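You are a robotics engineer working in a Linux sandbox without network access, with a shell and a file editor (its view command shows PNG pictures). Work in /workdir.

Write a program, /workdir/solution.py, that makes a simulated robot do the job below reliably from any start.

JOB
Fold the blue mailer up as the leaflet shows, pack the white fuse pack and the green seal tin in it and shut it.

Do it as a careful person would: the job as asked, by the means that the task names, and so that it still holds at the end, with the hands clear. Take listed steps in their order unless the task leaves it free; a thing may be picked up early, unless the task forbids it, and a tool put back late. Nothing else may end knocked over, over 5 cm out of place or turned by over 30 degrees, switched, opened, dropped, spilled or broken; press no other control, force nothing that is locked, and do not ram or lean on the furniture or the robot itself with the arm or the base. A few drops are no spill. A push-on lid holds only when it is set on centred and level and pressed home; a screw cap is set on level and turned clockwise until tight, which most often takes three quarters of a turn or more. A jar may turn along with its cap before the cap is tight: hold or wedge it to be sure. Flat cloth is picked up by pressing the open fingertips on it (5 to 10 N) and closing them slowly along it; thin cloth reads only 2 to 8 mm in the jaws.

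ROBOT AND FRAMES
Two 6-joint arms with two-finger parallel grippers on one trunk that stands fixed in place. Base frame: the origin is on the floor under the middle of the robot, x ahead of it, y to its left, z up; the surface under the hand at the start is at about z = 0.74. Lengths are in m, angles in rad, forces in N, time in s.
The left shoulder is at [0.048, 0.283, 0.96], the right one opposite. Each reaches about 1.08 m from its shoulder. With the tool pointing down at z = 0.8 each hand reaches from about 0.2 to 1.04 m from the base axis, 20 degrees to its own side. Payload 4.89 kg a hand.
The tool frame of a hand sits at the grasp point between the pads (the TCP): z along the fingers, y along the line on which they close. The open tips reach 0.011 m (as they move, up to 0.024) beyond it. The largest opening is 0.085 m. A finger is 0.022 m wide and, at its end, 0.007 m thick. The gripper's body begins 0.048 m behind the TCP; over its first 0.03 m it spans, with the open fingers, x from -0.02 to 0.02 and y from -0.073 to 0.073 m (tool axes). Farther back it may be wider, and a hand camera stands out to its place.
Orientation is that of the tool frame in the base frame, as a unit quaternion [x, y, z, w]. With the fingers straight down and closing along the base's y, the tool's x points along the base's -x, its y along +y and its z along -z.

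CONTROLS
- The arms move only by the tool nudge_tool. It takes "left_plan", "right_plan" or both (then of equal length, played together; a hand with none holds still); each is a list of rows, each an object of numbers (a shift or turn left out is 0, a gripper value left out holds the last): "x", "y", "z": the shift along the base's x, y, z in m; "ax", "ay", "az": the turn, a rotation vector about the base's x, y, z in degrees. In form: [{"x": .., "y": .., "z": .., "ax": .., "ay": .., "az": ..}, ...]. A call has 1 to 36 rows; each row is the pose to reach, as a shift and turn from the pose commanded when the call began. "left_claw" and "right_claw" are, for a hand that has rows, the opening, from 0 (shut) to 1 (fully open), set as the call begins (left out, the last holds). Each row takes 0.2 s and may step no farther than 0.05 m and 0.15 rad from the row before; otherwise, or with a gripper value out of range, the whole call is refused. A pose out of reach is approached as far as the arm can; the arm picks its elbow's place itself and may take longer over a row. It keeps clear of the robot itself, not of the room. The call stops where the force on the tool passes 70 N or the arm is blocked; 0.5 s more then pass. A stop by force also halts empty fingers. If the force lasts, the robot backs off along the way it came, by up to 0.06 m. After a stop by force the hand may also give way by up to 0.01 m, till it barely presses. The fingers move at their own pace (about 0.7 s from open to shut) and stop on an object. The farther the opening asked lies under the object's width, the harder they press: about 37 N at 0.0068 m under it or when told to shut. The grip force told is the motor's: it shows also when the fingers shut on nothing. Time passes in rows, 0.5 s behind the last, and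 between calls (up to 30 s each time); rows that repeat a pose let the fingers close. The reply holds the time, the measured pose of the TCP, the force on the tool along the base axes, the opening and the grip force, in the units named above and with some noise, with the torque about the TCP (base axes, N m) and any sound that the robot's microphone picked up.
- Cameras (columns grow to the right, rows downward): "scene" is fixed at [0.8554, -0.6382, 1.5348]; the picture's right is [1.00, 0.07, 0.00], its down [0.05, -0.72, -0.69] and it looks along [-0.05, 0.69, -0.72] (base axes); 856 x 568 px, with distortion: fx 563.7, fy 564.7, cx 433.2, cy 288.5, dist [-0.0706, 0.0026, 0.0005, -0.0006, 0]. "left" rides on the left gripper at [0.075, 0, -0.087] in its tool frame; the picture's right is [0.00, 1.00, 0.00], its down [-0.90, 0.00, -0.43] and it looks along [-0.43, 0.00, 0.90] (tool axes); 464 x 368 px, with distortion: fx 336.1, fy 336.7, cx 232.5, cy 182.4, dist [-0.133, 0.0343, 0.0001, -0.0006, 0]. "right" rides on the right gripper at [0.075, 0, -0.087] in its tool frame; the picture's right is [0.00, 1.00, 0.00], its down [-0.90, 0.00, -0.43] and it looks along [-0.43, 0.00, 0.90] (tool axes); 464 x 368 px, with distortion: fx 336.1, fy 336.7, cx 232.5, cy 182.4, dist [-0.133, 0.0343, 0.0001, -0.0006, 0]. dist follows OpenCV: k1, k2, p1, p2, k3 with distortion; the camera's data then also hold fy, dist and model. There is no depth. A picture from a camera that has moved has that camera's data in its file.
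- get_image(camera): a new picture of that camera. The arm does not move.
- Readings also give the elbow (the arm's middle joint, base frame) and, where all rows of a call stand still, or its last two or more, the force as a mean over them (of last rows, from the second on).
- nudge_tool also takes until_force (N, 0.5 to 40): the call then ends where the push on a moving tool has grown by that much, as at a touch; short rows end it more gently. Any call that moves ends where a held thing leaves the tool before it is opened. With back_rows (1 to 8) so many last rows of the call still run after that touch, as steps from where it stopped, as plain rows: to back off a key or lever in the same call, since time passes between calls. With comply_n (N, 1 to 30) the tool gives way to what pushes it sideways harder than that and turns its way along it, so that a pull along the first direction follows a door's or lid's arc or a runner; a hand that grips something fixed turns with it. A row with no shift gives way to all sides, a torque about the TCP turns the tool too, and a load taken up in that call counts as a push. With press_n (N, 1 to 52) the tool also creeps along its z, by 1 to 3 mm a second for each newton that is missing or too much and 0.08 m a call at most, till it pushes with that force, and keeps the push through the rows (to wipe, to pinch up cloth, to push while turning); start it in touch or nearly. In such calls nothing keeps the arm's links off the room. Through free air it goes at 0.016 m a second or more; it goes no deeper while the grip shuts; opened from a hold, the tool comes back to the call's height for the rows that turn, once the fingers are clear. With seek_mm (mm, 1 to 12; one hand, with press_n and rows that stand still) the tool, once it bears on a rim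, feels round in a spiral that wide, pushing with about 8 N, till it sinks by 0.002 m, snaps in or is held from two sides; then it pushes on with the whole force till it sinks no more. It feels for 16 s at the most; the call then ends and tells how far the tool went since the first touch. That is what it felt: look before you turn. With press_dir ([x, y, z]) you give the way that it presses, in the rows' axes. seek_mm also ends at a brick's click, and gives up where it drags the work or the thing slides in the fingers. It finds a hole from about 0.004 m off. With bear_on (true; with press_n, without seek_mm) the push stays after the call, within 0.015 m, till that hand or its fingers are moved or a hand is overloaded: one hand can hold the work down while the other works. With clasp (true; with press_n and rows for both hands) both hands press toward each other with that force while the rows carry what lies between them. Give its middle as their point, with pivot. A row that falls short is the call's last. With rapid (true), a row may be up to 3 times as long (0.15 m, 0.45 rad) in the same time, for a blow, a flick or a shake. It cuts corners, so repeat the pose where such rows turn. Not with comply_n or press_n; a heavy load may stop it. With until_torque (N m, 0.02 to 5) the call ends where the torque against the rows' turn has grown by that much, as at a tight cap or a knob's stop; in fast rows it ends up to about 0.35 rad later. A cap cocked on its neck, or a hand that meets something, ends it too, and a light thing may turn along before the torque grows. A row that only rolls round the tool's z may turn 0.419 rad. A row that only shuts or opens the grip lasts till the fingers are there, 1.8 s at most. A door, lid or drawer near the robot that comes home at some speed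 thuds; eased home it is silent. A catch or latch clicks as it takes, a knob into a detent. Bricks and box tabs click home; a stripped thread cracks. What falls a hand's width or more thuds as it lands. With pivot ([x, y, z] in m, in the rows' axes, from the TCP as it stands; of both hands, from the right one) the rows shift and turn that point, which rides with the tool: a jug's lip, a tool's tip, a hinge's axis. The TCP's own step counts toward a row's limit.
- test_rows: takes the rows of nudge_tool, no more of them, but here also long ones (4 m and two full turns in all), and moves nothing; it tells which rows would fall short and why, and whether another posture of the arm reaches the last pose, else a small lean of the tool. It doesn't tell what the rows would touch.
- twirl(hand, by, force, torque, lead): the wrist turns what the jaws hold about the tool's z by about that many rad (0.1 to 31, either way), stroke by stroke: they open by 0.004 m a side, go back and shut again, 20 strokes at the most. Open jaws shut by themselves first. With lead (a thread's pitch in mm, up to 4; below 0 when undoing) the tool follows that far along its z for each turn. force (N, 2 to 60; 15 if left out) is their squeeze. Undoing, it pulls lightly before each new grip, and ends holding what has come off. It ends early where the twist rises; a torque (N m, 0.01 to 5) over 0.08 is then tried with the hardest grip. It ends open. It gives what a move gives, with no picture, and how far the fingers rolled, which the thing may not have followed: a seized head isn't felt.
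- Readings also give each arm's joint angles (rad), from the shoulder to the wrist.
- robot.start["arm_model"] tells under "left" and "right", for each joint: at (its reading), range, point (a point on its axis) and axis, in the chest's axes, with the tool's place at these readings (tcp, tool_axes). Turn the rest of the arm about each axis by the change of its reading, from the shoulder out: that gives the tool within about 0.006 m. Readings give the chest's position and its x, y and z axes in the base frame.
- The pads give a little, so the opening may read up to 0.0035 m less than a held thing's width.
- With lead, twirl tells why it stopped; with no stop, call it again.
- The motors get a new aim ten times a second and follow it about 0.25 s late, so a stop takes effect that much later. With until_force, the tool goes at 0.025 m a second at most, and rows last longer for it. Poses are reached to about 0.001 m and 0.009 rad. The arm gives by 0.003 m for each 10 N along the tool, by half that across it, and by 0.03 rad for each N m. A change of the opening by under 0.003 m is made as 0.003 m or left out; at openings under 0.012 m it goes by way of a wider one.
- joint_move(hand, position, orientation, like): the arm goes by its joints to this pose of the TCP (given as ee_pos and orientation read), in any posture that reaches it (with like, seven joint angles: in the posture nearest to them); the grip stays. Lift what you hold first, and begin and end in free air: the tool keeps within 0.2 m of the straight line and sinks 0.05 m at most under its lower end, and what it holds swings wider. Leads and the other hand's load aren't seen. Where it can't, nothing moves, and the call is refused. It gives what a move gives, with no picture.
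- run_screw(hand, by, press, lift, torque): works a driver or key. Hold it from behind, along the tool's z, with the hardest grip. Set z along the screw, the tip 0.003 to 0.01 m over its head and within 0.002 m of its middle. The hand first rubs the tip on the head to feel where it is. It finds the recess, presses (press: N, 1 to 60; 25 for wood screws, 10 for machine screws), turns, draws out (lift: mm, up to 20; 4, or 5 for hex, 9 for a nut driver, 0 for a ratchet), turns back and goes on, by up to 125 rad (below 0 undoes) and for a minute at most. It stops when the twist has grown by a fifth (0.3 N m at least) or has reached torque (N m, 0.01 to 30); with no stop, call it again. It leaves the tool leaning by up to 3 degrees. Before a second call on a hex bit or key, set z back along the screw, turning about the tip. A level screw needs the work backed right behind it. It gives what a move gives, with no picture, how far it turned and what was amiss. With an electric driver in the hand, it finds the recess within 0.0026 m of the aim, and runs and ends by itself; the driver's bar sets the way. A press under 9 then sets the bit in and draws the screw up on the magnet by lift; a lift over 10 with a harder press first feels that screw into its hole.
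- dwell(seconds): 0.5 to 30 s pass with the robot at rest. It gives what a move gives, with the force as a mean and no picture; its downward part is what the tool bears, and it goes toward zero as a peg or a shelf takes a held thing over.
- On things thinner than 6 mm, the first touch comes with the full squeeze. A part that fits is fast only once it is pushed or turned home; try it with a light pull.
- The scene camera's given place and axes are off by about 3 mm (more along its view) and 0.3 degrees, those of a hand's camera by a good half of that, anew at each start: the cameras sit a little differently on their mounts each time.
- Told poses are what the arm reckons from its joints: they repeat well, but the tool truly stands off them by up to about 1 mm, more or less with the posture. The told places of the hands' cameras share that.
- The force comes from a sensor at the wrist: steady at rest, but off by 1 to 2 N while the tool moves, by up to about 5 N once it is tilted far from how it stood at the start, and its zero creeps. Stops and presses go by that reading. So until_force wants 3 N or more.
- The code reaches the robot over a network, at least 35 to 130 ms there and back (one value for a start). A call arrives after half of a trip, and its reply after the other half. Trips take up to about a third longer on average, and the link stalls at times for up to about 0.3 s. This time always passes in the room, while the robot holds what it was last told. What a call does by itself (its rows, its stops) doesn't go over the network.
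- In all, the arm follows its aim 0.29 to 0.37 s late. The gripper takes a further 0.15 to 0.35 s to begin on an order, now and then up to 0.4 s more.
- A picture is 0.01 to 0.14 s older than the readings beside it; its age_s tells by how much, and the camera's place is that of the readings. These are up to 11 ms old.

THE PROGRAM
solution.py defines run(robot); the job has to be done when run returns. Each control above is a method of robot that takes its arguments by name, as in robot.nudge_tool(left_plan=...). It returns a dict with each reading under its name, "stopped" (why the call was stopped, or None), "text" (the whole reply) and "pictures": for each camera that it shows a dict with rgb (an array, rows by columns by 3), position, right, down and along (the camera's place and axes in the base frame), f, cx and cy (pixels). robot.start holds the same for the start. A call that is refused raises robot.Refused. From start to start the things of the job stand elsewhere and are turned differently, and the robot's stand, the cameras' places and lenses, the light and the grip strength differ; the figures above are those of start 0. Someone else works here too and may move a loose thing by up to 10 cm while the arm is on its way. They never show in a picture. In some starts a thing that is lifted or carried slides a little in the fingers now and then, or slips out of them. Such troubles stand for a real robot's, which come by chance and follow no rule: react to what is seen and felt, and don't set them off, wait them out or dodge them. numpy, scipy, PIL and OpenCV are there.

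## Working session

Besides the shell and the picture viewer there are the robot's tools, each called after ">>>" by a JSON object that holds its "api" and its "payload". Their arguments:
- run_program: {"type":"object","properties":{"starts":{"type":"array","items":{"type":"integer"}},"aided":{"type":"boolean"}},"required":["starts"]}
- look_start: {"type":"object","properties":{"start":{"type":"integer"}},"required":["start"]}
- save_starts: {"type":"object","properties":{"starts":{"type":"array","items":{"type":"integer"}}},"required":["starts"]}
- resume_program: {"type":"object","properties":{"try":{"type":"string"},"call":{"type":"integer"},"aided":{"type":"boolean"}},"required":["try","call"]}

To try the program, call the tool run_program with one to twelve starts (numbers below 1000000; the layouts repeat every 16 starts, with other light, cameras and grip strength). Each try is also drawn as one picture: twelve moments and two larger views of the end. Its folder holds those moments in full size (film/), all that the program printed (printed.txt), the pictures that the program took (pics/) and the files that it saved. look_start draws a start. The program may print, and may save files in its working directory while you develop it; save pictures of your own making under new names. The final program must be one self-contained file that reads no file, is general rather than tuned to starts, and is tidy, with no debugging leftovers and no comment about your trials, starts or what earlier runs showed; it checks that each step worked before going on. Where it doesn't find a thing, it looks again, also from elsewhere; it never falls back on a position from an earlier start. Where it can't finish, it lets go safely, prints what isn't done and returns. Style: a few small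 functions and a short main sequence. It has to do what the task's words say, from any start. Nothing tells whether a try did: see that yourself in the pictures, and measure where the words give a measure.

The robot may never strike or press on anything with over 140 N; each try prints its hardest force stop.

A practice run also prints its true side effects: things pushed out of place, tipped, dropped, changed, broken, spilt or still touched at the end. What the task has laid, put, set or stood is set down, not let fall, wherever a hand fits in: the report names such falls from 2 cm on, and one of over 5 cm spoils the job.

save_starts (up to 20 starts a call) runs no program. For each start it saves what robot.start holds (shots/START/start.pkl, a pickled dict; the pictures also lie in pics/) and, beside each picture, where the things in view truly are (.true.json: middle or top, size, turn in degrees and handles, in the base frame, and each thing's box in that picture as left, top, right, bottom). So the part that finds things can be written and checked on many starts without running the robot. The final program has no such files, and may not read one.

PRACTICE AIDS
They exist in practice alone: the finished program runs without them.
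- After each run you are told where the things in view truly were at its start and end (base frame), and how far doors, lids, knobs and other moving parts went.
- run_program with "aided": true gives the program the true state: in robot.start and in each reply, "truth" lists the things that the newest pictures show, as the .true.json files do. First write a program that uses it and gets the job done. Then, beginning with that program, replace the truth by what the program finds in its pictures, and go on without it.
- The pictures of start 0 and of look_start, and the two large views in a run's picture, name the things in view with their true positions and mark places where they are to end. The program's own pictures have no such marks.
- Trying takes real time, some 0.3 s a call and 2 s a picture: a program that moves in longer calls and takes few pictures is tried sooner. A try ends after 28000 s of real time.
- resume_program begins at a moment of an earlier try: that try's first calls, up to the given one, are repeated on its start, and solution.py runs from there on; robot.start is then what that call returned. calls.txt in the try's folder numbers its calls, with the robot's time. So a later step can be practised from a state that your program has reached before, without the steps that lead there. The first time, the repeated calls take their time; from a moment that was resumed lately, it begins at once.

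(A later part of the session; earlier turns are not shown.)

```bash
cd /workdir; cat src/a_core.py src/b_eyes.py
```

```text
"""Fold the blue mailer, pack the fuse pack and the seal tin in it and shut it.

Lengths are in mm and angles in degrees. In the mailer's frame x points to its right side wall, y to its lid
and z up from the table. The card springs back, so each crease is bent past its angle and held for a while.
"""
import re
from collections import namedtuple
from contextlib import contextmanager, suppress
from functools import partial

import cv2
import numpy as np
from scipy.spatial.transform import Rotation

TABLE_Z = 740.0
OPEN = 85.0
HANDS = ("left", "right")
SIDE = {"left": -1, "right": 1}
OTHER = {"left": "right", "right": "left"}
ARM_BASE = {"left": (60, 420), "right": (60, -420)}


class Trouble(Exception):
    """A motion did not work out; the step may be tried again."""


class Stuck(Exception):
    """The job cannot go on."""


# ---------------------------------------------------------------- poses

def vec(*values):
    return np.array(values, float)


def unit(v):
    return np.asarray(v, float) / np.linalg.norm(v)


def sin(angle):
    return np.sin(np.radians(angle))


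def cos(angle):
    return np.cos(np.radians(angle))


def bearing(v):
    return np.degrees(np.arctan2(v[1], v[0]))


def wrap(angle, period=360):
    return (angle + period / 2) % period - period / 2


def turn(angle, axis=(0, 0, 1)):
    return Rotation.from_rotvec(vec(*axis) * np.radians(angle))


def spun(xy, angle):
    return turn(angle).apply([*xy, 0])[:2]


def tool(z, camera):
    """Orientation with the fingers along z and the hand's camera on the side of `camera`."""
    z = unit(z)
    y = unit(np.cross(z, camera))
    return Rotation.from_matrix(np.c_[np.cross(y, z), y, z])


def from_front(lean, swing=0):
    return turn(swing) * tool([0, sin(lean), -cos(lean)], [0, -1, -1])


def from_side(hand, lean, swing=0):
    return turn(swing) * tool([-SIDE[hand] * sin(lean), 0, -cos(lean)], [0, -1, 0])


DOWN = from_front(0)


def fingers(rot, width):
    """From the TCP to the point between the fingertips, which depends on the opening."""
    return rot.apply([0, 0, np.sqrt(57.0 ** 2 - (width / 2 - 6.3) ** 2) - 32.5])


def at(tip, rot, width=0.0):
    """The TCP pose that puts the point between the fingertips at `tip`."""
    return vec(*tip) - fingers(rot, width), rot


def pressing(x, y, rot, z=3.0):
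    """The pose that puts the lowest edge of the leaning fingertips at that height, by default on the card."""
    return at([x, y, z - rot.apply([11, 0, 0])[2]], rot)


def moved(pose, x=0, y=0, z=0):
    return pose[0] + [x, y, z], pose[1]


def backed(pose, by):
    return pose[0] - pose[1].apply([0, 0, by]), pose[1]


def about(pose, point, angle):
    """The pose turned forward round a crease that runs along x through `point`."""
    spin = turn(angle, (1, 0, 0))
    return point + spin.apply(pose[0] - point), spin * pose[1]


def rest_pose(hand):
    """Clear of the mailer, with the camera on it."""
    return at([SIDE[hand] * 190, -105, 290], from_front(30, SIDE[hand] * 57))


# ---------------------------------------------------------------- the arms

class Arms:
    """Both hands, driven in a frame that lies on the table."""

    def __init__(self, robot):
        self.robot, self.reply = robot, robot.start
        self.aim = {hand: self.measured(hand) for hand in HANDS}
        self.clicks = 0
        self.set_frame(0, 0, 0)

    def set_frame(self, x, y, yaw):
        self.origin, self.axes = vec(x, y, TABLE_Z), turn(yaw)

    def measured(self, hand):
        return 1000 * vec(*self.reply[hand + "_ee_pos"]), Rotation.from_quat(self.reply[hand + "_orientation"])

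    def local(self, pose):
        return self.axes.inv().apply(pose[0] - self.origin), self.axes.inv() * pose[1]

    def pose(self, hand):
        return self.local(self.aim[hand])

    def tip(self, hand):
        position, rot = self.pose(hand)
        return position + fingers(rot, self.width(hand))

    def width(self, hand):
        return 1000 * self.reply[hand + "_grip_width"]

    def support(self, hand):
        """The upward force on the hand."""
        return self.reply[hand + "_contact_force"][2]

    def rows(self, paths, speed, spin):
        """Split paths of equal length into steps that the hands take together."""
        last, rows = self.aim, []
        for poses in zip(*paths.values()):
            goal = {h: (self.origin + self.axes.apply(p), self.axes * r) for h, (p, r) in zip(paths, poses)}
            ways = {h: (goal[h][0] - last[h][0], (goal[h][1] * last[h][1].inv()).as_rotvec()) for h in paths}
            seconds = max(max(np.linalg.norm(d) / speed, np.degrees(np.linalg.norm(w)) / spin) for d, w in ways.values())
            rows += [{h: (last[h][0] + k * d, Rotation.from_rotvec(k * w) * last[h][1]) for h, (d, w) in ways.items()}
                     for k in np.linspace(0, 1, int(5 * seconds) + 2)[1:]]
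            last = goal
        return rows

    def play(self, rows, widths, options):
        """One call of the robot. Returns how many rows are done and why it stopped, if it did."""
        args = {hand + "_claw": float(np.clip(width / OPEN, 0, 1)) for hand, width in widths.items()}
        for hand in rows[0]:
            position, rot = self.aim[hand]
            steps = [np.r_[(p - position) / 1000, (r * rot.inv()).as_rotvec(degrees=True)] for p, r in (row[hand] for row in rows)]
            args[hand + "_plan"] = [dict(zip(("x", "y", "z", "ax", "ay", "az"), step.tolist())) for step in steps]
        try:
            self.reply = self.robot.nudge_tool(**args, **options)
        except self.robot.Refused as refusal:
            raise Trouble(refusal)
        self.clicks += str(self.reply.get("heard")).count("click")
        stop = self.reply["stopped"] or next((key for key in self.reply if "out of reach" in key), None)
        note(stop=stop, reply=self.reply)
        if not stop:
            self.aim = self.aim | rows[-1]
            return len(rows), None
        self.aim = {hand: self.measured(hand) for hand in HANDS}
        row = re.search(r"row (\d+)", stop)
        return int(row.group(1)) - 1 if row else 0, stop

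    def move(self, paths, speed=200, spin=40, widths=None, resumes=4, **options):
        """Follow a list of poses with each hand (mm/s, deg/s). Returns whether `until_force` ended it.

        The robot also stops when card that it took for held leaves the fingers; the move then goes on.
        """
        count = max(map(len, paths.values()))
        rows = self.rows({hand: path + path[-1:] * (count - len(path)) for hand, path in paths.items()}, speed, spin)
        standing = self.aim
        while rows:
            done, stop = self.play(rows[:36], widths or {}, options)
            rows = rows[done:]
            if stop and "as much as was asked" in stop:
                return True
            if stop and ("left the tool" not in stop or resumes == 0):
                raise Trouble(stop)
            if stop:
                rows, resumes = [standing | row for row in rows], resumes - 1
                rows[:1] = self.rows({hand: [self.local(rows[0][hand])] for hand in HANDS}, speed, spin)
        return False

    def go(self, hand, *poses, width=None, **how):
        return self.move({hand: list(poses)}, widths=None if width is None else {hand: width}, **how)

    def shift(self, hand, x=0, y=0, z=0, **how):
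        return self.go(hand, moved(self.pose(hand), x, y, z), **how)

    def grip(self, hand, width):
        self.go(hand, *[self.pose(hand)] * 4, width=width)

    def rest(self):
        self.move({hand: [rest_pose(hand)] for hand in HANDS}, widths=dict.fromkeys(HANDS, 0))

    def wait(self, seconds):
        self.reply = self.robot.dwell(seconds=seconds)

    def press(self, poses, force):
        """Bring the fingers down to poses that touch something, and bear on it with that force."""
        self.move({hand: [moved(pose, z=6)] for hand, pose in poses.items()}, speed=100)
        free = {hand: self.support(hand) for hand in poses}
        self.move({hand: [moved(pose, z=-force / 4)] for hand, pose in poses.items()}, speed=20)
        for _ in range(4):
            missing = {hand: force - self.support(hand) + free[hand] for hand in poses}
            if max(map(abs, missing.values())) < 4:
                return
            self.move({hand: [moved(self.pose(hand), z=-np.clip(m / 3, -4, 4))] for hand, m in missing.items()}, speed=20)
        raise Trouble("the fingers found nothing to bear on")

    @contextmanager
    def trying(self):
        """Run motions; after trouble, free the hands so that the caller can look and try again."""
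        try:
            yield
        except Trouble as trouble:
            print("Backing off:", trouble)
            self.let_go()

    def let_go(self):
        """Draw the hands out of whatever they touch and lift them, the one that holds the mailer down last."""
        for hand in sorted(HANDS, key=self.support):
            with suppress(Trouble):
                if self.tip(hand)[2] < 260:
                    self.grip(hand, self.width(hand) + 10)
                    self.go(hand, backed(self.pose(hand), 70), speed=60)
            with suppress(Trouble):
                self.shift(hand, z=max(0, 270 - self.tip(hand)[2]), speed=100)
# ---------------------------------------------------------------- pictures

SHADE = 0.35


class View:
    """A hand's picture, without distortion and with the table made white. Points are in the base frame, z from the table.

    `mount` is how far the camera is off its told place: a shift and a turn in its own axes.
    """

    def __init__(self, picture, opening, mount):
        self.matrix = np.array([[picture["f"], 0, picture["cx"]], [0, picture["fy"], picture["cy"]], [0, 0, 1]])
        self.axes = np.array([picture["right"], picture["down"], picture["along"]])
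        self.position = 1000 * vec(*picture["position"]) - [0, 0, TABLE_Z]
        self.mount = mount
        rgb = cv2.undistort(np.float32(picture["rgb"]), self.matrix, vec(*picture["dist"]))
        pale = rgb.min(2)
        self.rgb = rgb / np.median(rgb[pale >= np.percentile(pale, 90)], 0)
        rows, columns = np.indices(pale.shape)
        down = (rows - picture["cy"]) / picture["fy"]
        beside = abs(columns - picture["cx"]) / picture["f"] - opening / 250
        self.past_fingers = (down < 0.07) | (beside < -0.1) | ((down < 0.28) & (beside > 0.16 + opening / 1200))
        self.tones = self.mailer_tones()

    def mailer_tones(self):
        """Two layers: whether a pixel is the mailer's blue, and whether it is as dark as an upright panel."""
        red, green, blue = np.moveaxis(self.rgb, 2, 0)
        card = np.clip((blue - red) / (blue + red + 0.1) / 0.15 - 0.5, 0, 1) * (green - red > 0.3 * (blue - red))
        card = cv2.morphologyEx(np.float32(card), cv2.MORPH_CLOSE, np.ones((3, 3)))
        return np.dstack([card, card * np.clip((0.75 - blue) / 0.2, 0, 1) * SHADE])

    def eye(self):
        return self.position + self.mount[:3] @ self.axes

    def project(self, points):
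        seen = (points - self.eye()) @ (self.matrix @ cv2.Rodrigues(np.radians(self.mount[3:]))[0] @ self.axes).T
        return seen[..., :2] / np.maximum(seen[..., 2:], 1)

    def sample(self, image, points, outside=0.0):
        return cv2.remap(np.float32(image), np.float32(self.project(points)), None, cv2.INTER_LINEAR, borderValue=outside)


def grid(xs, ys, height):
    return np.stack(np.broadcast_arrays(xs[:, None], ys[None, :], float(height)), -1)


def table_edge(view):
    """The x at which the floor gives way to the brighter table under this camera, or None."""
    xs, ys = np.arange(490, 740), view.position[1] + np.arange(-60, 140, 4) * np.sign(view.position[1])
    brightness = np.median(view.sample(view.rgb.min(2), grid(xs, ys, 0)), 1)
    rise = (brightness[6:] - brightness[:-6]) * (brightness[:-6] > 0)
    near = abs(np.arange(len(rise)) - rise.argmax()) < 6
    return np.average(xs[3:-3][near], weights=rise[near]) if rise.max() > 0.08 else None


def patch(view, mask, height, least, most):
    """The points (x, y) of the largest convex patch of `mask` at that height whose area is in range, or None."""
    xs, ys = np.arange(450, 1150), np.arange(-700, 700)
    plan = cv2.morphologyEx(np.uint8(view.sample(mask, grid(xs, ys, height)) > 0.5), cv2.MORPH_CLOSE, np.ones((7, 7)))
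    hulls = [cv2.convexHull(c) for c in cv2.findContours(plan, cv2.RETR_EXTERNAL, cv2.CHAIN_APPROX_SIMPLE)[0]]
    hulls = [hull for hull in hulls if least < cv2.contourArea(hull) < most]
    if not hulls:
        return None
    return np.argwhere(cv2.fillConvexPoly(0 * plan, max(hulls, key=cv2.contourArea), 1)) + vec(xs[0], ys[0])


def spot_tin(view, floor):
    """The tin's x and y, from its green, and a heading."""
    red, green, blue = np.moveaxis(cv2.blur(view.rgb, (3, 3)), 2, 0)
    points = patch(view, green - np.maximum(red, blue) > 0.05, floor + 15, 800, 5000)
    return None if points is None else vec(*points.mean(0), 0)


def spot_pack(view, floor):
    """The pack's x, y and heading, from the red band across one end and the print beside it."""
    red, green, blue = np.moveaxis(view.rgb, 2, 0)
    band = patch(view, red - np.maximum(green, blue) > 0.3 * red + 0.04, floor + 19, 200, 1000)
    if band is None:
        return None
    along, across = np.linalg.eigh(np.cov(band.T))[1].T
    paper = cv2.morphologyEx(view.rgb.min(2), cv2.MORPH_CLOSE, np.ones((9, 9)))
    ink = (paper - green).clip(0) * (paper > 0.45)

    def print_toward(way):
        label = grid(np.arange(14, 88), np.arange(-17, 18), floor + 19)
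        label[..., :2] = band.mean(0) + label[..., :2] @ [way, across]
        return view.sample(ink, label).mean()

    along = max(along, -along, key=print_toward)
    return vec(*band.mean(0) + 44 * along, bearing(along))
```

```bash
cd /workdir; cat src/c_mailer.py src/d_scene.py src/e_things.py
```

```text
# ---------------------------------------------------------------- finding the mailer

def rectangle(x0, x1, y0, y1):
    return [(x0, y0), (x1, y0), (x1, y1), (x0, y1)]


def mailer_panels():
    """The flat blank: for each panel its parent, a point on their crease, the crease's axis and its outline."""
    tuck = [(-82, 236.7), (82, 236.7), (82, 274), (76, 286), (64, 292), (-64, 292), (-76, 286), (-82, 274)]
    ear = [(95, 62.7), (146, 63.5), (149, 67), (149, 103), (124, 117.5), (95, 119)]
    wing = [(87, 125), (100, 128), (110, 135), (128, 155), (140.5, 173), (140.5, 210), (87, 229)]
    panels = {"base": (None, (0, 0), (1, 0), rectangle(-98.3, 98.3, -59, 59)),
              "front wall": ("base", (0, -59), (-1, 0), rectangle(-95, 95, -121.5, -59)),
              "back wall": ("base", (0, 59), (1, 0), rectangle(-95, 95, 59, 122)),
              "lid": ("back wall", (0, 122), (1, 0), rectangle(-87, 87, 122, 236.7)),
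              "tuck flap": ("lid", (0, 236.7), (1, 0), tuck)}
    for side, g in SIDE.items():
        for name, parent, outline in (("front ear", "front wall", np.multiply(ear, (1, -1))),
                                      ("back ear", "back wall", ear),
                                      ("outer wall", "base", rectangle(98.3, 161.3, -59.5, 59.5)),
                                      ("wall top", side + " outer wall", rectangle(161.3, 168.2, -55.5, 55.5)),
                                      ("inner wall", side + " wall top", rectangle(168.2, 228.5, -54, 54)),
                                      ("lid wing", "lid", wing)):
            panels[f"{side} {name}"] = parent, (g * outline[0][0], 0), (0, -g), np.multiply(outline, (g, 1))
    return {name: (parent, vec(*point, 0), vec(*axis, 0), np.pad(np.float64(outline), ((0, 0), (0, 1))))
            for name, (parent, point, axis, outline) in panels.items()}


def cut_edges(name):
    """The sides of that panel that are no crease, as pairs of corner numbers."""
    outline = PANELS[name][3]
    creases = [(point, axis) for other, (parent, point, axis, _) in PANELS.items() if name in (other, parent)]
    sides = [(k - 1, k) for k in range(len(outline))]
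    return [side for side in sides if all(abs(np.cross(outline[side, :] - point, axis)).max() > 1 for point, axis in creases)]


PANELS = mailer_panels()
CUT_EDGES = {name: cut_edges(name) for name in PANELS}
POSE = ["x", "y", "yaw"]


def faces(state):
    """Corners, normal and cut edges of every panel, lowest first. `state` holds the pose and each panel's angle."""
    frames = {None: (turn(state["yaw"]).as_matrix(), vec(state["x"], state["y"], 1.5))}
    placed = []
    for name, (parent, point, axis, outline) in PANELS.items():
        above, origin = frames[parent]
        axes = above @ cv2.Rodrigues(axis * np.radians(state[name]))[0]
        frames[name] = axes, origin + (above - axes) @ point
        placed.append((frames[name][1] + outline @ axes.T, axes[:, 2], CUT_EDGES[name]))
    return sorted(placed, key=lambda face: face[0][:, 2].mean())


def drawn_tones(view, placed):
    picture = np.zeros((*view.rgb.shape[:2], 2), np.uint8)
    for corners, normal, edges in placed:
        normal = normal * np.sign((view.eye() - corners[0]) @ normal)
        near, far = np.int32(16 * np.clip(view.project(corners + [[1.5 * normal], [-1.5 * normal]]), -2000, 2000))
        cv2.fillPoly(picture, [np.array([near[i], near[k], far[k], far[i]]) for i, k in edges], (0, 0), cv2.LINE_AA, 4)
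        cv2.fillPoly(picture, [near], (250, 250 * SHADE * np.clip(1.3 - 1.5 * normal[2], 0, 1)), cv2.LINE_AA, 4)
    return np.float32(picture) / 250


def misfit(views, state, blur):
    """The blurred difference between the mailer as drawn from `state` and as seen."""
    placed = faces(state)
    layers = ((drawn_tones(view, placed) - view.tones) * view.past_fingers[..., None] for view in views)
    layers = (cv2.resize(layer, None, fx=1 / blur, fy=1 / blur, interpolation=cv2.INTER_AREA) for layer in layers)
    return np.concatenate([cv2.GaussianBlur(layer, (0, 0), 1.0).ravel() for layer in layers])


def agreement(views, state):
    """The share of the drawn mailer that is blue in the pictures, in the view that agrees least."""
    drawn = [drawn_tones(view, faces(state))[..., 0] * view.past_fingers for view in views]
    shares = [(layer * view.tones[..., 0]).sum() / layer.sum() for view, layer in zip(views, drawn) if layer.sum() > 3000]
    return min(shares, default=0)


def descent(residual, count, prior=0.0, damping=0.3):
    """One Gauss-Newton step on `residual`, a function of so many changes; `prior` is the slope of a further cost."""
    slopes = np.array([(residual(step) - residual(-step)) / 2 for step in np.eye(count)])
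    return np.clip(-np.linalg.solve(slopes @ slopes.T + damping * np.eye(count), slopes @ residual(np.zeros(count)) + prior), -5, 5)


def changed(state, names, steps):
    return state | {name: state[name] + step * {"x": 0.5, "y": 0.5, "yaw": 0.25}.get(name, 1) for name, step in zip(names, steps)}


def refined(views, state, names, blurs):
    """The state with the named values fitted to the views, from coarse to fine."""
    for blur in blurs:
        step = descent(lambda steps: misfit(views, changed(state, names, blur * steps), blur), len(names))
        state = changed(state, names, blur * step)
    return state


def places(views, state, sweep):
    """For each turn of up to `sweep`, the state moved to where on the table its panels cover most blue."""
    spots = grid(np.arange(560, 1000, 15), np.arange(-300, 301, 15), 0).reshape(-1, 3)
    blue = [np.where(view.past_fingers, view.tones[..., 0], 0.9) for view in views]
    for yaw in state["yaw"] + np.arange(-sweep, sweep + 1, 10):
        points = np.concatenate([0.8 * corners + 0.2 * corners.mean(0) for corners, *_ in faces(state | dict(x=0, y=0, yaw=yaw))])
        cover = sum(view.sample(layer, spots[:, None] + points, 0.7).mean(1) for view, layer in zip(views, blue))
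        yield state | dict(zip(POSE, (*spots[cover.argmax(), :2], yaw)))


def fitted(views, state, expected):
    """The state that explains the views best, after a step that was to give the `expected` angles."""
    def cost(guess):
        return np.square(misfit(views, guess, 4)).sum() + sum(abs(guess[name] - expected[name]) for name in expected) / 10

    shapes = [state | {name: state[name] + k * (angle - state[name]) for name, angle in expected.items()}
              for k in ((0, 0.5, 1) if expected else (0,))]
    sweep = 180 if state["back wall"] < 45 else 40
    guesses = shapes + sorted((guess for shape in shapes for guess in places(views, shape, sweep)), key=cost)[:3]
    state = min((refined(views, guess, POSE, (8, 8, 8)) for guess in guesses), key=cost)
    for name in 2 * list(expected):
        state = min([state] + [state | {name: angle} for angle in range(0, 121, 15)], key=cost)
    return refined(views, state, [*POSE, *expected], (8, 4, 4, 2, 2, 2))


def calibrated(views, state, mounts):
    """Adjust both cameras' mounts so that all the views agree on the flat blank, and return its state."""
    spread = vec(1.7, 1.7, 2.5, 0.17, 0.17, 0.17)

    def residual(steps):
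        mounts[:] = before + steps[3:].reshape(2, 6) * spread
        return misfit(views, changed(state, POSE, 2 * steps), blur)

    for blur in (4, 2, 2, 2):
        before, stiffness = mounts.copy(), np.r_[0.001, 0.001, 0.001, [2.0] * 12]
        step = descent(residual, 15, stiffness * np.r_[0, 0, 0, (before / spread).ravel()], stiffness)
        mounts[:], state = before + step[3:].reshape(2, 6) * spread, changed(state, POSE, 2 * step)
    return state
# ---------------------------------------------------------------- what is where

Thing = namedtuple("Thing", "name width spot parking place")
PACK = Thing("fuse pack", 45, spot_pack, parking=130, place=(-28, 1.5))
TIN = Thing("seal tin", 54, spot_tin, parking=250, place=(24, -2))
SURVEYS = (330, 260, 400)


class Scene:
    """The table's edge, the mailer and the two things as the hands' cameras last showed them."""

    def __init__(self, arms):
        self.arms = arms
        self.mounts = np.zeros((2, 6))
        self.edge = None
        self.mailer = dict.fromkeys(PANELS, 0) | dict(x=735, y=0, yaw=-90)
        self.things = {}

    def view(self, hand):
        picture = self.arms.robot.get_image(camera=hand)["pictures"][hand]
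        return View(picture, self.arms.width(hand), self.mounts[HANDS.index(hand)])

    def spot(self, thing, view, floor=0):
        place = thing.spot(view, floor)
        if place is not None:
            self.things[thing] = place
        return place is not None

    def survey(self, aside):
        """Look over the whole table from so far to either side, first along its edge and then farther in."""
        views = []
        self.arms.set_frame(0, 0, 0)
        for x, lean in ((665, -15), (795, 0)):
            poses = {hand: [at([x, -SIDE[hand] * aside, 350], from_front(lean, -90))] for hand in HANDS}
            self.arms.move(poses, widths=dict.fromkeys(HANDS, OPEN))
            views += map(self.view, HANDS)
        for view in views:
            self.spot(PACK, view)
            self.spot(TIN, view)
        return views

    def overlook(self, x, y):
        """Both hands' views from either side of that spot."""
        self.arms.set_frame(np.clip(x, 600, 800), np.clip(y, -60, 60), -90)
        self.arms.rest()
        return [self.view(hand) for hand in HANDS]

    def first_look(self):
        for aside in SURVEYS:
            views = self.survey(aside) + self.overlook(735, 0)
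            edges = [edge for edge in map(table_edge, views[:2]) if edge is not None]
            self.mounts[:] = 0
            self.mailer = calibrated(views, fitted(views, self.mailer, {}), self.mounts)
            note(scene=self, state=self.mailer, agreement=agreement(views, self.mailer), edges=edges)
            if edges and np.ptp(edges) < 8 and len(self.things) == 2 and agreement(views, self.mailer) > 0.9:
                self.edge = np.mean(edges)
                return
        raise Stuck("the table's edge, the flat mailer and the two things were not all seen")

    def locate(self, expected=(), near=None):
        """Measure the mailer anew and make its frame that of the arms."""
        near = self.from_mailer(0, 0) if near is None else near
        for aside in (None, *SURVEYS):
            views = self.survey(aside) + self.overlook(735, 0) if aside else self.overlook(*near)
            state = fitted(views, self.mailer, dict(expected))
            note(scene=self, state=state, agreement=agreement(views, state), expected=expected)
            if agreement(views, state) > 0.65:
                self.mailer = state
                return self.use_mailer_frame()
        raise Stuck("the mailer is not to be seen")

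    def find(self, thing, hand, floor=0):
        """Look for the thing from where that hand is, and else all over the table. Returns whether the hand saw it."""
        if self.spot(thing, self.view(hand), floor):
            note(scene=self, thing=thing)
            return True
        del self.things[thing]
        self.arms.let_go()
        for aside in SURVEYS:
            self.survey(aside)
            if thing in self.things:
                return False
        raise Stuck(f"the {thing.name} is not to be seen")

    def use_mailer_frame(self):
        self.arms.set_frame(*(self.mailer[name] for name in POSE))

    def from_mailer(self, x, y):
        return vec(self.mailer["x"], self.mailer["y"]) + spun((x, y), self.mailer["yaw"])

    def in_mailer(self, thing):
        """The thing's x, y and heading in the mailer's frame."""
        place, yaw = self.things[thing], self.mailer["yaw"]
        return *spun(place[:2] - self.from_mailer(0, 0), -yaw), place[2] - yaw
# ---------------------------------------------------------------- moving the things

GRIP_HEIGHT = 4.5
LOW, OVER_WALL = GRIP_HEIGHT + 11, GRIP_HEIGHT + 81
BOX_FLOOR = 3.0
HOLDING = from_front(10)


def holds(arms, hand, thing):
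    return abs(arms.width(hand) - thing.width) < 5 and arms.reply[hand + "_finger_force"] > 10


def carry(arms, hand, thing, *poses, speed=120, **options):
    touched = arms.go(hand, *poses, speed=speed, resumes=0, **options)
    if not holds(arms, hand, thing):
        raise Trouble(f"the {thing.name} is not in the jaws")
    return touched


def close_on(arms, hand, thing, pose):
    """Lower the open jaws round the thing, grip it and lift it just clear."""
    if arms.go(hand, pose, speed=25, until_force=10):
        raise Trouble(f"the fingers came down on something at the {thing.name}")
    arms.grip(hand, 0)
    carry(arms, hand, thing, moved(pose, z=LOW - GRIP_HEIGHT), speed=50)


def lower(arms, hand, thing, floor):
    """Take the thing straight down until it stands on the floor or on whatever comes first."""
    pose, height = moved(arms.pose(hand), z=floor + GRIP_HEIGHT - arms.tip(hand)[2]), np.inf
    while carry(arms, hand, thing, pose, speed=25, until_force=3) and arms.tip(hand)[2] < height - 3:
        height = arms.tip(hand)[2]
    note(text=f"lowered to {arms.tip(hand)}")


def release(arms, hand, thing, room, height):
    arms.grip(hand, thing.width + room)
    arms.shift(hand, z=24, speed=60)
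    arms.shift(hand, z=height - arms.tip(hand)[2])


@contextmanager
def handling(scene, thing):
    """Run motions with the thing; after trouble, set it down if it is still held and look where it is."""
    arms = scene.arms
    try:
        yield
    except Trouble as trouble:
        print("Backing off:", trouble)
        hand = min(HANDS, key=lambda h: (not holds(arms, h, thing), arms.tip(h)[2]))
        with suppress(Trouble):
            if holds(arms, hand, thing):
                lower(arms, hand, thing, 0)
        with arms.trying():
            release(arms, hand, thing, 8, 250)
            arms.go(hand, at(arms.tip(hand), arms.axes.inv() * from_front(0, -90)), width=0)
        scene.find(thing, hand)


def take(scene, thing):
    """Pick the thing up from the table, once a look shows it right under the open hand. Returns that hand."""
    arms, height = scene.arms, 110
    for _ in range(8):
        x, y, heading = scene.things[thing]
        hand = "left" if y > 0 else "right"
        outward = bearing(vec(x, y) - ARM_BASE[hand])
        rot = turn(wrap(heading - outward, 180) + outward - 90) * HOLDING
        arms.set_frame(0, 0, 0)
        arms.go(hand, at([x, y, height], rot, thing.width), width=thing.width + 30)
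        off = np.linalg.norm(scene.things[thing][:2] - (x, y)) if scene.find(thing, hand) else np.inf
        if height == 50 and off < 3 and abs(wrap(scene.things[thing][2] - heading, 180)) < 5:
            close_on(arms, hand, thing, at([*scene.things[thing][:2], GRIP_HEIGHT], rot, thing.width))
            return hand
        height = 50 if off < 30 else 110
    raise Trouble(f"the {thing.name} is not where the hand expects it")


def park(scene, thing):
    """Move the thing aside, if it lies where the blank will sweep or the hands will work."""
    arms = scene.arms
    for _ in range(5):
        side = np.sign(scene.things[thing][1])
        aside = max(400, side * scene.from_mailer(*BLANK_MIDDLE)[1] + 330)
        if side * scene.things[thing][1] > aside - 30:
            return
        with handling(scene, thing):
            hand = take(scene, thing)
            arms.set_frame(scene.edge + thing.parking, side * aside, -90)
            carry(arms, hand, thing, at([0, 0, LOW], HOLDING, thing.width))
            lower(arms, hand, thing, 0)
            release(arms, hand, thing, 26, 110)
            scene.find(thing, hand)
    raise Stuck(f"the {thing.name} is still in the way")


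def is_inside(scene, thing):
    x, y, _ = scene.in_mailer(thing)
    return abs(x) < 80 and abs(y) < 45


def lies_well(scene, thing):
    """Whether the thing leaves room for the tuck flap, the wings and the other thing."""
    x, y, heading = scene.in_mailer(thing)
    if thing is TIN:
        return abs(x) < 54 and -22 < y < 33
    return -60 < x < -15 and y - 22.5 * abs(cos(heading)) > -3 and y < 11 and abs(cos(heading)) < 0.15


def bring(scene, thing):
    """Fetch the thing from the table, low as far as the mailer and then over its side wall. Returns the hand."""
    arms, hand = scene.arms, take(scene, thing)
    scene.use_mailer_frame()
    (x, y, _), g = arms.tip(hand), np.sign(arms.tip(hand)[0])
    way = [(g * 255, min(y, 60), LOW), (g * 185, -12, LOW), (g * 160, -12, OVER_WALL), (thing.place[0], -12, OVER_WALL)]
    way = [at(point, HOLDING, thing.width) for point in way]
    carry(arms, hand, thing, moved(arms.pose(hand), x=g * max(0, 255 - g * x)), *way[:2])
    carry(arms, hand, thing, *way[2:], at([*thing.place, OVER_WALL - 8], HOLDING, thing.width))
    lower(arms, hand, thing, BOX_FLOOR)
    if arms.tip(hand)[2] > 30:
        carry(arms, hand, thing, *way[::-1])
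        raise Trouble(f"the {thing.name} came down on something")
    return hand


def reseat(scene, thing):
    """Grip the thing where it lies in the mailer and shift it to its place. Returns the hand."""
    arms, hand = scene.arms, "left" if thing is PACK else "right"
    x, y, heading = scene.in_mailer(thing)
    rot = turn(wrap(heading - 90, 180) if thing is PACK else 0) * HOLDING
    scene.use_mailer_frame()
    arms.rest()
    arms.go(hand, at([x, -10, 130], rot, thing.width), at([x, y, 80], rot, thing.width), width=thing.width + 12)
    close_on(arms, hand, thing, at([x, y, BOX_FLOOR + GRIP_HEIGHT], rot, thing.width))
    carry(arms, hand, thing, at([*thing.place, BOX_FLOOR + LOW], HOLDING, thing.width), speed=30)
    lower(arms, hand, thing, BOX_FLOOR)
    return hand


def look_inside(scene, hand, thing):
    scene.arms.go(hand, at([0, 10, 255], DOWN), width=0)
    scene.find(thing, hand, BOX_FLOOR)
    note(text=f"{thing.name} in mailer at {vec(*scene.in_mailer(thing))}")


def stow(scene, thing):
    """Put the thing in the mailer."""
    for _ in range(5):
        with handling(scene, thing):
            hand = (reseat if is_inside(scene, thing) else bring)(scene, thing)
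            release(scene.arms, hand, thing, 6, 250)
            look_inside(scene, hand, thing)
        scene.locate()
        if lies_well(scene, thing):
            return
    if not is_inside(scene, thing):
        raise Stuck(f"the {thing.name} is not in the mailer")


def slide_pack(scene):
    """Push the pack toward the left wall, where the jaws could not have put it, to make room for the tin."""
    arms = scene.arms
    for _ in range(2):
        x, y, _ = scene.in_mailer(PACK)
        if x < -44:
            return
        with arms.trying():
            scene.use_mailer_frame()
            arms.go("left", at([x + 46, -10, 130], HOLDING), at([x + 46, y, 34], HOLDING), width=0)
            arms.go("left", at([x + 46, y, 9], HOLDING), speed=60)
            arms.go("left", at([-16, y, 9], HOLDING), speed=30)
            arms.go("left", at([-6, y, 12], HOLDING), at([-6, -5, 250], HOLDING))
            look_inside(scene, "left", PACK)
        arms.rest()
```

```bash
cd /workdir; cat src/f_fold.py src/g_lid.py src/h_main.py
```

```text
# ---------------------------------------------------------------- placing the blank

EDGE_Y = -28.0
BLANK_MIDDLE = (0, 55)


def drag(arms, centre, span, shift, angle):
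    """Press on the card either side of `centre` and move the two fingers as one."""
    def poses(k, z):
        result = {}
        for hand in HANDS:
            xy = centre + k * shift + spun([0, -SIDE[hand] * span], (k - 0.5) * angle)
            result[hand] = pressing(*xy, from_front(12, bearing(xy - ARM_BASE[hand]) - 90), z)
        return result

    arms.set_frame(0, 0, 0)
    arms.move({hand: [poses(0, 130)[hand], poses(0, 30)[hand]] for hand in HANDS}, widths=dict.fromkeys(HANDS, 0))
    arms.press(poses(0, 3), 16)
    depth = {hand: arms.pose(hand)[0][2] - poses(0, 0)[hand][0][2] for hand in HANDS}
    stages = np.linspace(0, 1, int(abs(angle) / 10) + 2)
    arms.move({hand: [poses(k, depth[hand])[hand] for k in stages] for hand in HANDS}, speed=50)
    arms.move({hand: [poses(1, 8)[hand]] for hand in HANDS}, speed=40)
    arms.move({hand: [poses(1, 130)[hand]] for hand in HANDS})


def drag_points(state):
    """The point between the two dragging fingers, in the mailer's frame, and how far they are from it."""
    if state["back wall"] < 30:
        return BLANK_MIDDLE, 100
    left, right = (35 if state[side + " outer wall"] > 30 else 170 for side in HANDS)
    return ((right - left) / 2, 0), (right + left) / 2


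def place_mailer(scene, slack):
    """Drag the mailer until its front wall faces the robot and overhangs the table, so that a finger gets under it."""
    middle, span = drag_points(scene.mailer)
    for _ in range(12):
        angle = wrap(-90 - scene.mailer["yaw"])
        off = max(abs(scene.from_mailer(x, EDGE_Y)[0] - scene.edge) for x in (-210, 210))
        if abs(angle) < 10 and off < slack and abs(scene.mailer["y"]) < 4 * slack:
            return scene.use_mailer_frame()
        centre, goal = scene.from_mailer(*middle), vec(scene.edge - EDGE_Y, 0) + spun(middle, -90)
        if abs(angle) > 12 and middle == BLANK_MIDDLE:
            goal = vec(scene.edge + 170, 0)
            angle *= np.linalg.norm(goal - centre) < 30
        with scene.arms.trying():
            # The card lags behind the fingers, so they go farther than it has to.
            drag(scene.arms, centre, span, (goal - centre) / 0.92, np.clip(angle / 0.65, -100, 100))
        scene.locate(near=goal - spun(middle, -90))
    raise Stuck("the mailer did not come to lie along the table's edge")


# ---------------------------------------------------------------- folding the box

def on_wall(end, angle, x, up, out):
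    """A point `up` the front (end=-1) or back (end=1) wall and `out` from it."""
    return vec(x, end * (59 + up * cos(angle) + out * sin(angle)), 1.5 + up * sin(angle) - out * cos(angle))


@contextmanager
def base_held(arms, hand, x=35, y=5, swing=45):
    """That hand's fingers hold the base down meanwhile."""
    x, rot = SIDE[hand] * x, from_front(13, SIDE[hand] * swing)
    way_in = [pressing(x, -8, rot, 110), pressing(x, -8, rot, 30)]
    arms.go(hand, *way_in, width=0)
    arms.press({hand: pressing(x, y, rot)}, 22)
    yield
    arms.go(OTHER[hand], rest_pose(OTHER[hand]))
    arms.shift(hand, z=14, speed=30)
    arms.go(hand, *way_in[::-1])


@contextmanager
def edge_held(arms, hand, pose, depth):
    """That hand grips the card's upper edge, so deep, meanwhile."""
    above = at([SIDE[hand] * 120, -20, 290], DOWN)
    arms.go(hand, above, backed(pose, depth + 20), width=40)
    if arms.go(hand, backed(pose, depth - 15), speed=25, until_force=8):
        raise Trouble("a finger came down on the card's edge")
    arms.go(hand, pose, speed=80)
    arms.grip(hand, 0)
    yield
    arms.grip(hand, 30)
    arms.go(hand, backed(arms.pose(hand), depth + 20), speed=100)
    arms.go(hand, above)


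def fold_back_wall(scene):
    """The left finger tips the blank over the table's edge so that the right one gets under the lid and leads it up."""
    def seesaw(tilt):
        return pressing(30, EDGE_Y - 63 * cos(tilt), from_front(58), 3 - 68 * sin(tilt))

    def scoop(angle, away=0):
        x, up, out, lean, back = (np.interp(angle, (40, 70, 90, 120, 140, 157), values) for values in (
            (118, 116, 105, 80, 75, 72), (130, 130, 122, 92, 62, 48), (12, 12, 11, 9, 7, 6),
            (68, 64, 55, 42, 32, 25), (0, 25, 35, 30, 22, 18)))
        rot = tool([-sin(lean), -cos(lean) * sin(back), -cos(lean) * cos(back)], [0, -sin(angle), cos(angle)])
        return at(on_wall(1, angle, x + away, up, out), rot)

    place_mailer(scene, 6 if scene.mailer["back wall"] < 45 else 10)
    arms, start, low = scene.arms, max(20, int(scene.mailer["back wall"]) - 25), scoop(0)[1]
    hold = pressing(30, 2, from_front(65))
    if start == 20:
        arms.move({"left": [moved(seesaw(0), z=60), moved(seesaw(0), z=6)],
                   "right": [at([200, 190, 90], low), at([175, 190, 17], low)]})
        arms.go("left", *map(seesaw, (0, 4, 8, 12)), speed=20)
        arms.go("right", at([118, 190, 17], low), at([118, 190, 22], low), speed=50)
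        arms.go("left", seesaw(6), seesaw(-10), moved(hold, z=30), speed=50)
    else:
        arms.move({"left": [moved(hold, y=-50, z=80), moved(hold, z=30)],
                   "right": [moved(scoop(start, 110), z=40), scoop(start, 80)]})
    arms.press({"left": hold}, 30)
    arms.go("right", *map(scoop, range(start, 101, 10)), speed=70)
    note(text="raised")
    arms.go("right", *map(scoop, range(105, 136, 5)), speed=50)
    arms.go("right", *map(scoop, range(140, 159, 6)), speed=25)
    note(text="over")
    arms.wait(12)
    arms.go("right", *map(scoop, range(150, 69, -10)), scoop(70, 80), speed=100)
    arms.shift("left", z=15, speed=30)
    arms.move({"left": [moved(hold, y=-50, z=90)], "right": [moved(scoop(70, 110), z=40)]})


def fold_front_wall(scene):
    """A finger comes up under the overhanging front wall and leads it round."""
    arms, flat, steep = scene.arms, from_front(55, 15), from_front(40, 15)

    def push(angle):
        return at(on_wall(-1, angle, 38, 50, 5), flat)

    place_mailer(scene, 10)
    with base_held(arms, "left", 28, 28, swing=0):
        arms.go("right", at([38, -139, 50], steep), at([38, -139, -24], steep), at([38, -108, -26], flat), speed=100)
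        arms.go("right", *map(push, range(0, 141, 10)), speed=40)
        arms.go("right", *map(push, (146, 152, 157)), speed=20)
        note(text="over")
        arms.wait(12)
        arms.go("right", *map(push, range(150, 59, -10)), at([38, -110, 100], steep), speed=80)


def sweep_flap(arms, hand, push, last, away):
    """Bring a finger behind an ear or a wing and lead it round; `push` gives the finger's pose for an angle."""
    g, start = SIDE[hand], push(-45)
    arms.go(hand, moved(start, g * 65, *away), moved(start, x=g * 45, z=10), start, speed=150)
    arms.go(hand, *map(push, range(-30, 91, 15)), speed=50)
    arms.go(hand, *map(push, [*range(100, last - 5, 10), last]), speed=40)
    note(text="over")
    arms.wait(5)
    arms.go(hand, *map(push, range(150, 59, -30)), speed=100)


def round_flap(angle):
    """Where the finger is from a flap's crease: out to the side and behind the panel that carries the flap."""
    return 44 * cos(angle) + 5 * sin(angle), 12 * cos(angle) - 44 * sin(angle)


def fold_ears(scene, hand):
    arms, g = scene.arms, SIDE[hand]

    def push(angle):
        out, behind = round_flap(angle)
        rot = from_side(hand, 52, g * end * np.interp(angle, (0, 150), (10, -25)))
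        return at(on_wall(end, 86, g * (95 + out), 18, behind), rot)

    place_mailer(scene, 12)
    with base_held(arms, OTHER[hand]):
        arms.go(hand, at([g * 200, 0, 80], from_side(hand, 52)))
        for end in (1, -1):
            sweep_flap(arms, hand, push, 160, (-end * 30, 45))
            arms.go(hand, at([g * 190, 0, 60], from_side(hand, 52)), speed=100)


def square_up(scene):
    """Folding leaves the right wing bent in and both walls leaning out, in the way of the side walls: set them straight."""
    def on_wing(wall, wing):
        pose = at([87 + 30 * cos(wing), 59 - 30 * sin(wing), 135], from_front(0, 90 - wing), 3)
        return about(pose, vec(0, 59, 1.5), wall - 90)

    arms = scene.arms
    with base_held(arms, "left"):
        with edge_held(arms, "right", on_wing(scene.mailer["back wall"], 3), 25):
            arms.go("right", on_wing(91, -8), speed=40, spin=15)
        arms.go("right", at([60, -110, 90], DOWN), at([60, -110, 40], DOWN))
        arms.go("right", at([60, -71, 42], DOWN), speed=40)
        arms.go("right", at([60, -105, 42], DOWN), at([60, -105, 100], DOWN))


def fold_side_wall(scene, hand, clicks):
    """Raise the outer wall, roll the inner wall over the ears and press until its tabs have clicked into their slots."""
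    arms, g = scene.arms, SIDE[hand]

    def lift(angle):
        y, up = np.interp(angle, (15, 50), (-52, -10)), np.interp(angle, (30, 70), (112, 90))
        rot = from_side(hand, 62, -g * np.interp(angle, (10, 50), (35, 0)))
        return at([g * (98.3 + up * cos(angle) + 12 * sin(angle)), y, 1.5 + up * sin(angle) - 12 * cos(angle)], rot)

    def roll(angle):
        """Pose and opening with which the inner finger leads the inner wall round and the outer one stays outside."""
        lean, along = np.interp(angle, (0, 90, 160), (62, 30, 0)), np.interp(angle, (90, 135, 158), (52, 48, 56))
        x = np.interp(angle, (0, 90, 180), (98.3, 95, 91.4)) - along * sin(angle) + 1.5 * cos(angle)
        z = np.interp(angle, (0, 90, 180), (70, 68, 64.5)) + along * cos(angle) + 1.5 * sin(angle)
        width = 66 if angle <= 90 else (100 - x) / cos(lean)
        return at(vec(g * x, -10, z) - width / 2 * vec(-g * cos(lean), 0, sin(lean)), from_side(hand, lean), width), width

    def pinch(width):
        return at([g * (100 - width / 2), -10, 12], DOWN, width)

    place_mailer(scene, 10)
    with base_held(arms, OTHER[hand]):
        arms.go(hand, at([g * 250, -95, 40], lift(0)[1]), at([g * 240, -75, -8], lift(0)[1]), lift(-5), speed=120)
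        arms.go(hand, *map(lift, range(0, 81, 10)), speed=60)
        arms.go(hand, moved(roll(0)[0], x=g * 25, z=-8), speed=60)
        arms.go(hand, roll(0)[0], width=66, speed=40)
        arms.go(hand, *(roll(angle)[0] for angle in range(15, 91, 15)), speed=50, spin=25)
        for pose, width in map(roll, (115, 135, 147, 158)):
            arms.go(hand, pose, width=width, speed=40, spin=25)
        for width in (22, 14):
            arms.go(hand, pinch(width), width=width, speed=10)
        for _ in range(6):
            arms.go(hand, pinch(10), width=0, speed=10)
            arms.shift(hand, z=-4, speed=10)
            gap = arms.width(hand)
            note(text=f"pinched {arms.reply[hand + '_finger_force']}")
            arms.grip(hand, max(25, gap + 6))
            if gap < 12:
                break
        arms.shift(hand, z=75)
        arms.grip(hand, 0)
        for y, z in ((-10, 58.5), (-30, 57), (0, 56)):
            arms.go(hand, at([g * 92, y, 72], DOWN), speed=60)
            arms.go(hand, at([g * 92, y, z], DOWN), speed=15)
            note(text="pressed")
            arms.shift(hand, z=30)
            if arms.clicks >= clicks:
                break


def push_in(scene):
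    """Push the box back from the table's edge with two fingers on its front wall."""
    arms, rot = scene.arms, from_front(20)
    for _ in range(3):
        missing = max(scene.edge + 92, 705) - scene.mailer["x"]
        if missing < 25:
            return
        with arms.trying():
            arms.go("right", at([0, -100, 90], rot, 70), at([0, -85, 18], rot, 70), width=70)
            arms.go("right", at([0, missing - 71, 18], rot, 70), speed=40)
            arms.go("right", at([0, missing - 91, 18], rot, 70), at([0, missing - 111, 90], rot, 70))
        scene.locate(near=scene.from_mailer(0, missing))
    raise Stuck("the box still overhangs the table")
# ---------------------------------------------------------------- shutting the lid

LID_HINGE = vec(0, 60.5, 64.5)
LID_LENGTH = 114.7


def with_lid(pose, angle=-2):
    """A pose given from the upright lid's hinge, when the lid leans forward by `angle`."""
    return about(moved(pose, *LID_HINGE), LID_HINGE, angle)


def astride(hand, x, up, lean):
    """The jaws round the upright lid from above, their tips `up` from its hinge."""
    return at([x, 0, up], tool([-SIDE[hand] * sin(lean), 0, -cos(lean)], [SIDE[hand], 0, 0]), 3)


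@contextmanager
def box_held(arms):
    """The left fingertips bear on the outer edge of the left side wall meanwhile."""
    pose = at([-101.5, 0, 65.5], tool([sin(20), 0, -cos(20)], [-1, 0, 0]), 60)
    arms.go("left", backed(pose, 90), backed(pose, 25), width=60)
    arms.press({"left": pose}, 24)
    yield
    arms.shift("left", x=-3, z=14, speed=20)
    arms.shift("left", x=-30, z=80)


def fold_wing(scene, hand):
    """The other hand keeps the lid upright while a finger leads the wing round."""
    arms, g, holder = scene.arms, SIDE[hand], OTHER[hand]

    def push(angle):
        out, behind = round_flap(angle)
        return with_lid(at([g * (87 + out), behind, 60], from_side(hand, 52, g * np.interp(angle, (0, 150), (10, -25)))))

    arms.go(hand, at([g * 230, 20, 170], from_side(hand, 52)))
    with edge_held(arms, holder, with_lid(astride(holder, g * 25, LID_LENGTH - 8, 10)), 63):
        sweep_flap(arms, hand, push, 151, (-30, 25))
        arms.go(hand, at([g * 190, 0, 160], from_side(hand, 52)), speed=100)


def fold_tuck(scene):
    """Bend the tuck flap, though not so far that it loses the spring that keeps the lid shut, and crease the lid."""
    def bent(tuck, lid):
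        return with_lid(about(astride("right", 25, LID_LENGTH + 24, 15), vec(0, 0, LID_LENGTH), tuck), lid)

    arms = scene.arms
    with box_held(arms), edge_held(arms, "right", bent(scene.mailer["tuck flap"], scene.mailer["lid"]), 35):
        arms.go("right", *(bent(a, -2 - a / 16) for a in range(10, 101, 10)), spin=25)
        arms.wait(3)
        arms.go("right", bent(75, -5), *(bent(50 - 0.3 * a, a) for a in range(2, 53, 10)), spin=25, speed=60)
        arms.go("right", bent(42, 42), bent(48, 33), bent(52, 27), spin=25, speed=60)


def straddle(lid, tuck, back, front):
    """Pose and opening with one fingertip on the lid and one on the tuck flap, so far from their crease."""
    on_lid, on_tuck = vec(0, 1.5, LID_LENGTH - back), vec(0, 0, LID_LENGTH) + turn(tuck, (1, 0, 0)).apply([0, 1.5, front])
    tips = [with_lid((point, DOWN), lid)[0] for point in (on_lid, on_tuck)]
    span = tips[0] - tips[1]
    width = np.linalg.norm(span)
    return at(np.mean(tips, 0), tool([0, span[2], -span[1]], [1, 0, 0]), width), width


def shut_lid(scene):
    """One finger brings the lid down while the other bends the tuck flap in behind the front wall."""
    arms, lid = scene.arms, scene.mailer["lid"]

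    def down(angle, lean=0):
        tip = with_lid((vec(0, 1.5, LID_LENGTH - 17), DOWN), angle)[0]
        return at(tip - width / 2 * vec(0, cos(lean), sin(lean)), tool([0, sin(lean), -cos(lean)], [1, 0, 0]), width)

    with box_held(arms):
        first = np.clip(lid + 4, 28, 54)
        pose, width = straddle(first, 62, 12, 46)
        behind = 12 + 1.8 * (first - lid)
        arms.go("right", at([120, -20, 290], DOWN), moved(pose, y=behind, z=55), moved(pose, y=behind, z=30), width=width)
        if arms.go("right", moved(pose, y=behind), speed=25, until_force=10):
            raise Trouble("a finger came down on the lid")
        for angle, *rest in ((28, 62, 12, 46), (38, 70, 15, 44), (48, 82, 21, 42), (52, 98, 28, 39), (54, 116, 32, 36)):
            pose, width = straddle(max(angle, first), *rest)
            arms.go("right", pose, width=width, speed=30, spin=20)
            note(text=f"key {angle}")
        arms.go("right", *(straddle(angle, 116, 32, 36)[0] for angle in (58, 62, 66, 69)), speed=25)
        note(text="69")
        arms.go("right", down(71, 20), down(74), *map(down, (80, 86, 90, 93)), speed=25)
        note(text="shut")
        arms.wait(10)
        arms.shift("right", z=12, speed=20)
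        arms.shift("right", x=30, z=100)
# ---------------------------------------------------------------- the job

UPRIGHT = {"front wall": 84, "back wall": 84}


def fold(scene, motion, least, also=(), clicks=0):
    """Repeat the motion until the panels stand at their `least` angles or more and so many tabs have clicked.

    `also` names further panels that the motion bends.
    """
    for _ in range(3):
        with scene.arms.trying():
            motion(scene)
        scene.locate(dict.fromkeys(least, 88) | dict(also))
        short = [name for name, angle in least.items() if scene.mailer[name] < angle]
        if not short and scene.arms.clicks >= clicks:
            return
    raise Stuck(f"the {' and the '.join(short) or 'tabs'} did not stay in place")


def lay_out(scene):
    scene.first_look()
    park(scene, PACK)
    park(scene, TIN)
    scene.locate()


def raise_walls(scene):
    fold(scene, fold_back_wall, {"back wall": 80})
    fold(scene, fold_front_wall, {"front wall": 80}, {"back wall": 87, "left front ear": -15, "right front ear": -15})


def turn_ears_in(scene):
    for side in ("right", "left"):
        fold(scene, partial(fold_ears, hand=side), {side + " front ear": 78, side + " back ear": 78}, {"front wall": 83, "back wall": 82})
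    fold(scene, square_up, UPRIGHT)


def lock_side_wall(scene, side, clicks):
    if any(scene.mailer[name] < angle for name, angle in UPRIGHT.items()):
        fold(scene, square_up, UPRIGHT)
    fold_side_wall(scene, side, clicks)


def lock_side_walls(scene):
    for side in HANDS:
        clicks = scene.arms.clicks + 2
        least = {side + " outer wall": 80, side + " wall top": 45, side + " inner wall": 55}
        fold(scene, partial(lock_side_wall, side=side, clicks=clicks), least, dict.fromkeys(UPRIGHT, 88), clicks)
    push_in(scene)


def pack_things(scene):
    stow(scene, PACK)
    slide_pack(scene)
    stow(scene, TIN)


def fold_flaps(scene):
    for side in ("right", "left"):
        fold(scene, partial(fold_wing, hand=side), {side + " lid wing": 75}, {"lid": -2})
    fold(scene, fold_tuck, {"tuck flap": 30}, {"lid": 24, "tuck flap": 53})


def shut(scene):
    fold(scene, shut_lid, {"lid": 87}, {"tuck flap": 88})


STEPS = (("clear the table round the blank", lay_out), ("raise the front and back walls", raise_walls),
         ("turn the ears in", turn_ears_in), ("lock the side walls", lock_side_walls),
         ("pack the fuse pack and the seal tin", pack_things), ("fold the wings and the tuck flap", fold_flaps),
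         ("shut the lid", shut))


def run(robot):
    scene = Scene(Arms(robot))
    for done, (_, step) in enumerate(STEPS):
        note(scene=scene, step=done)
        try:
            step(scene)
        except (Trouble, Stuck) as reason:
            scene.arms.let_go()
            print(f"Stopped: {reason}. Not done:", "; ".join(what for what, _ in STEPS[done:]))
            return
    print("The mailer is folded, packed and shut.")
```

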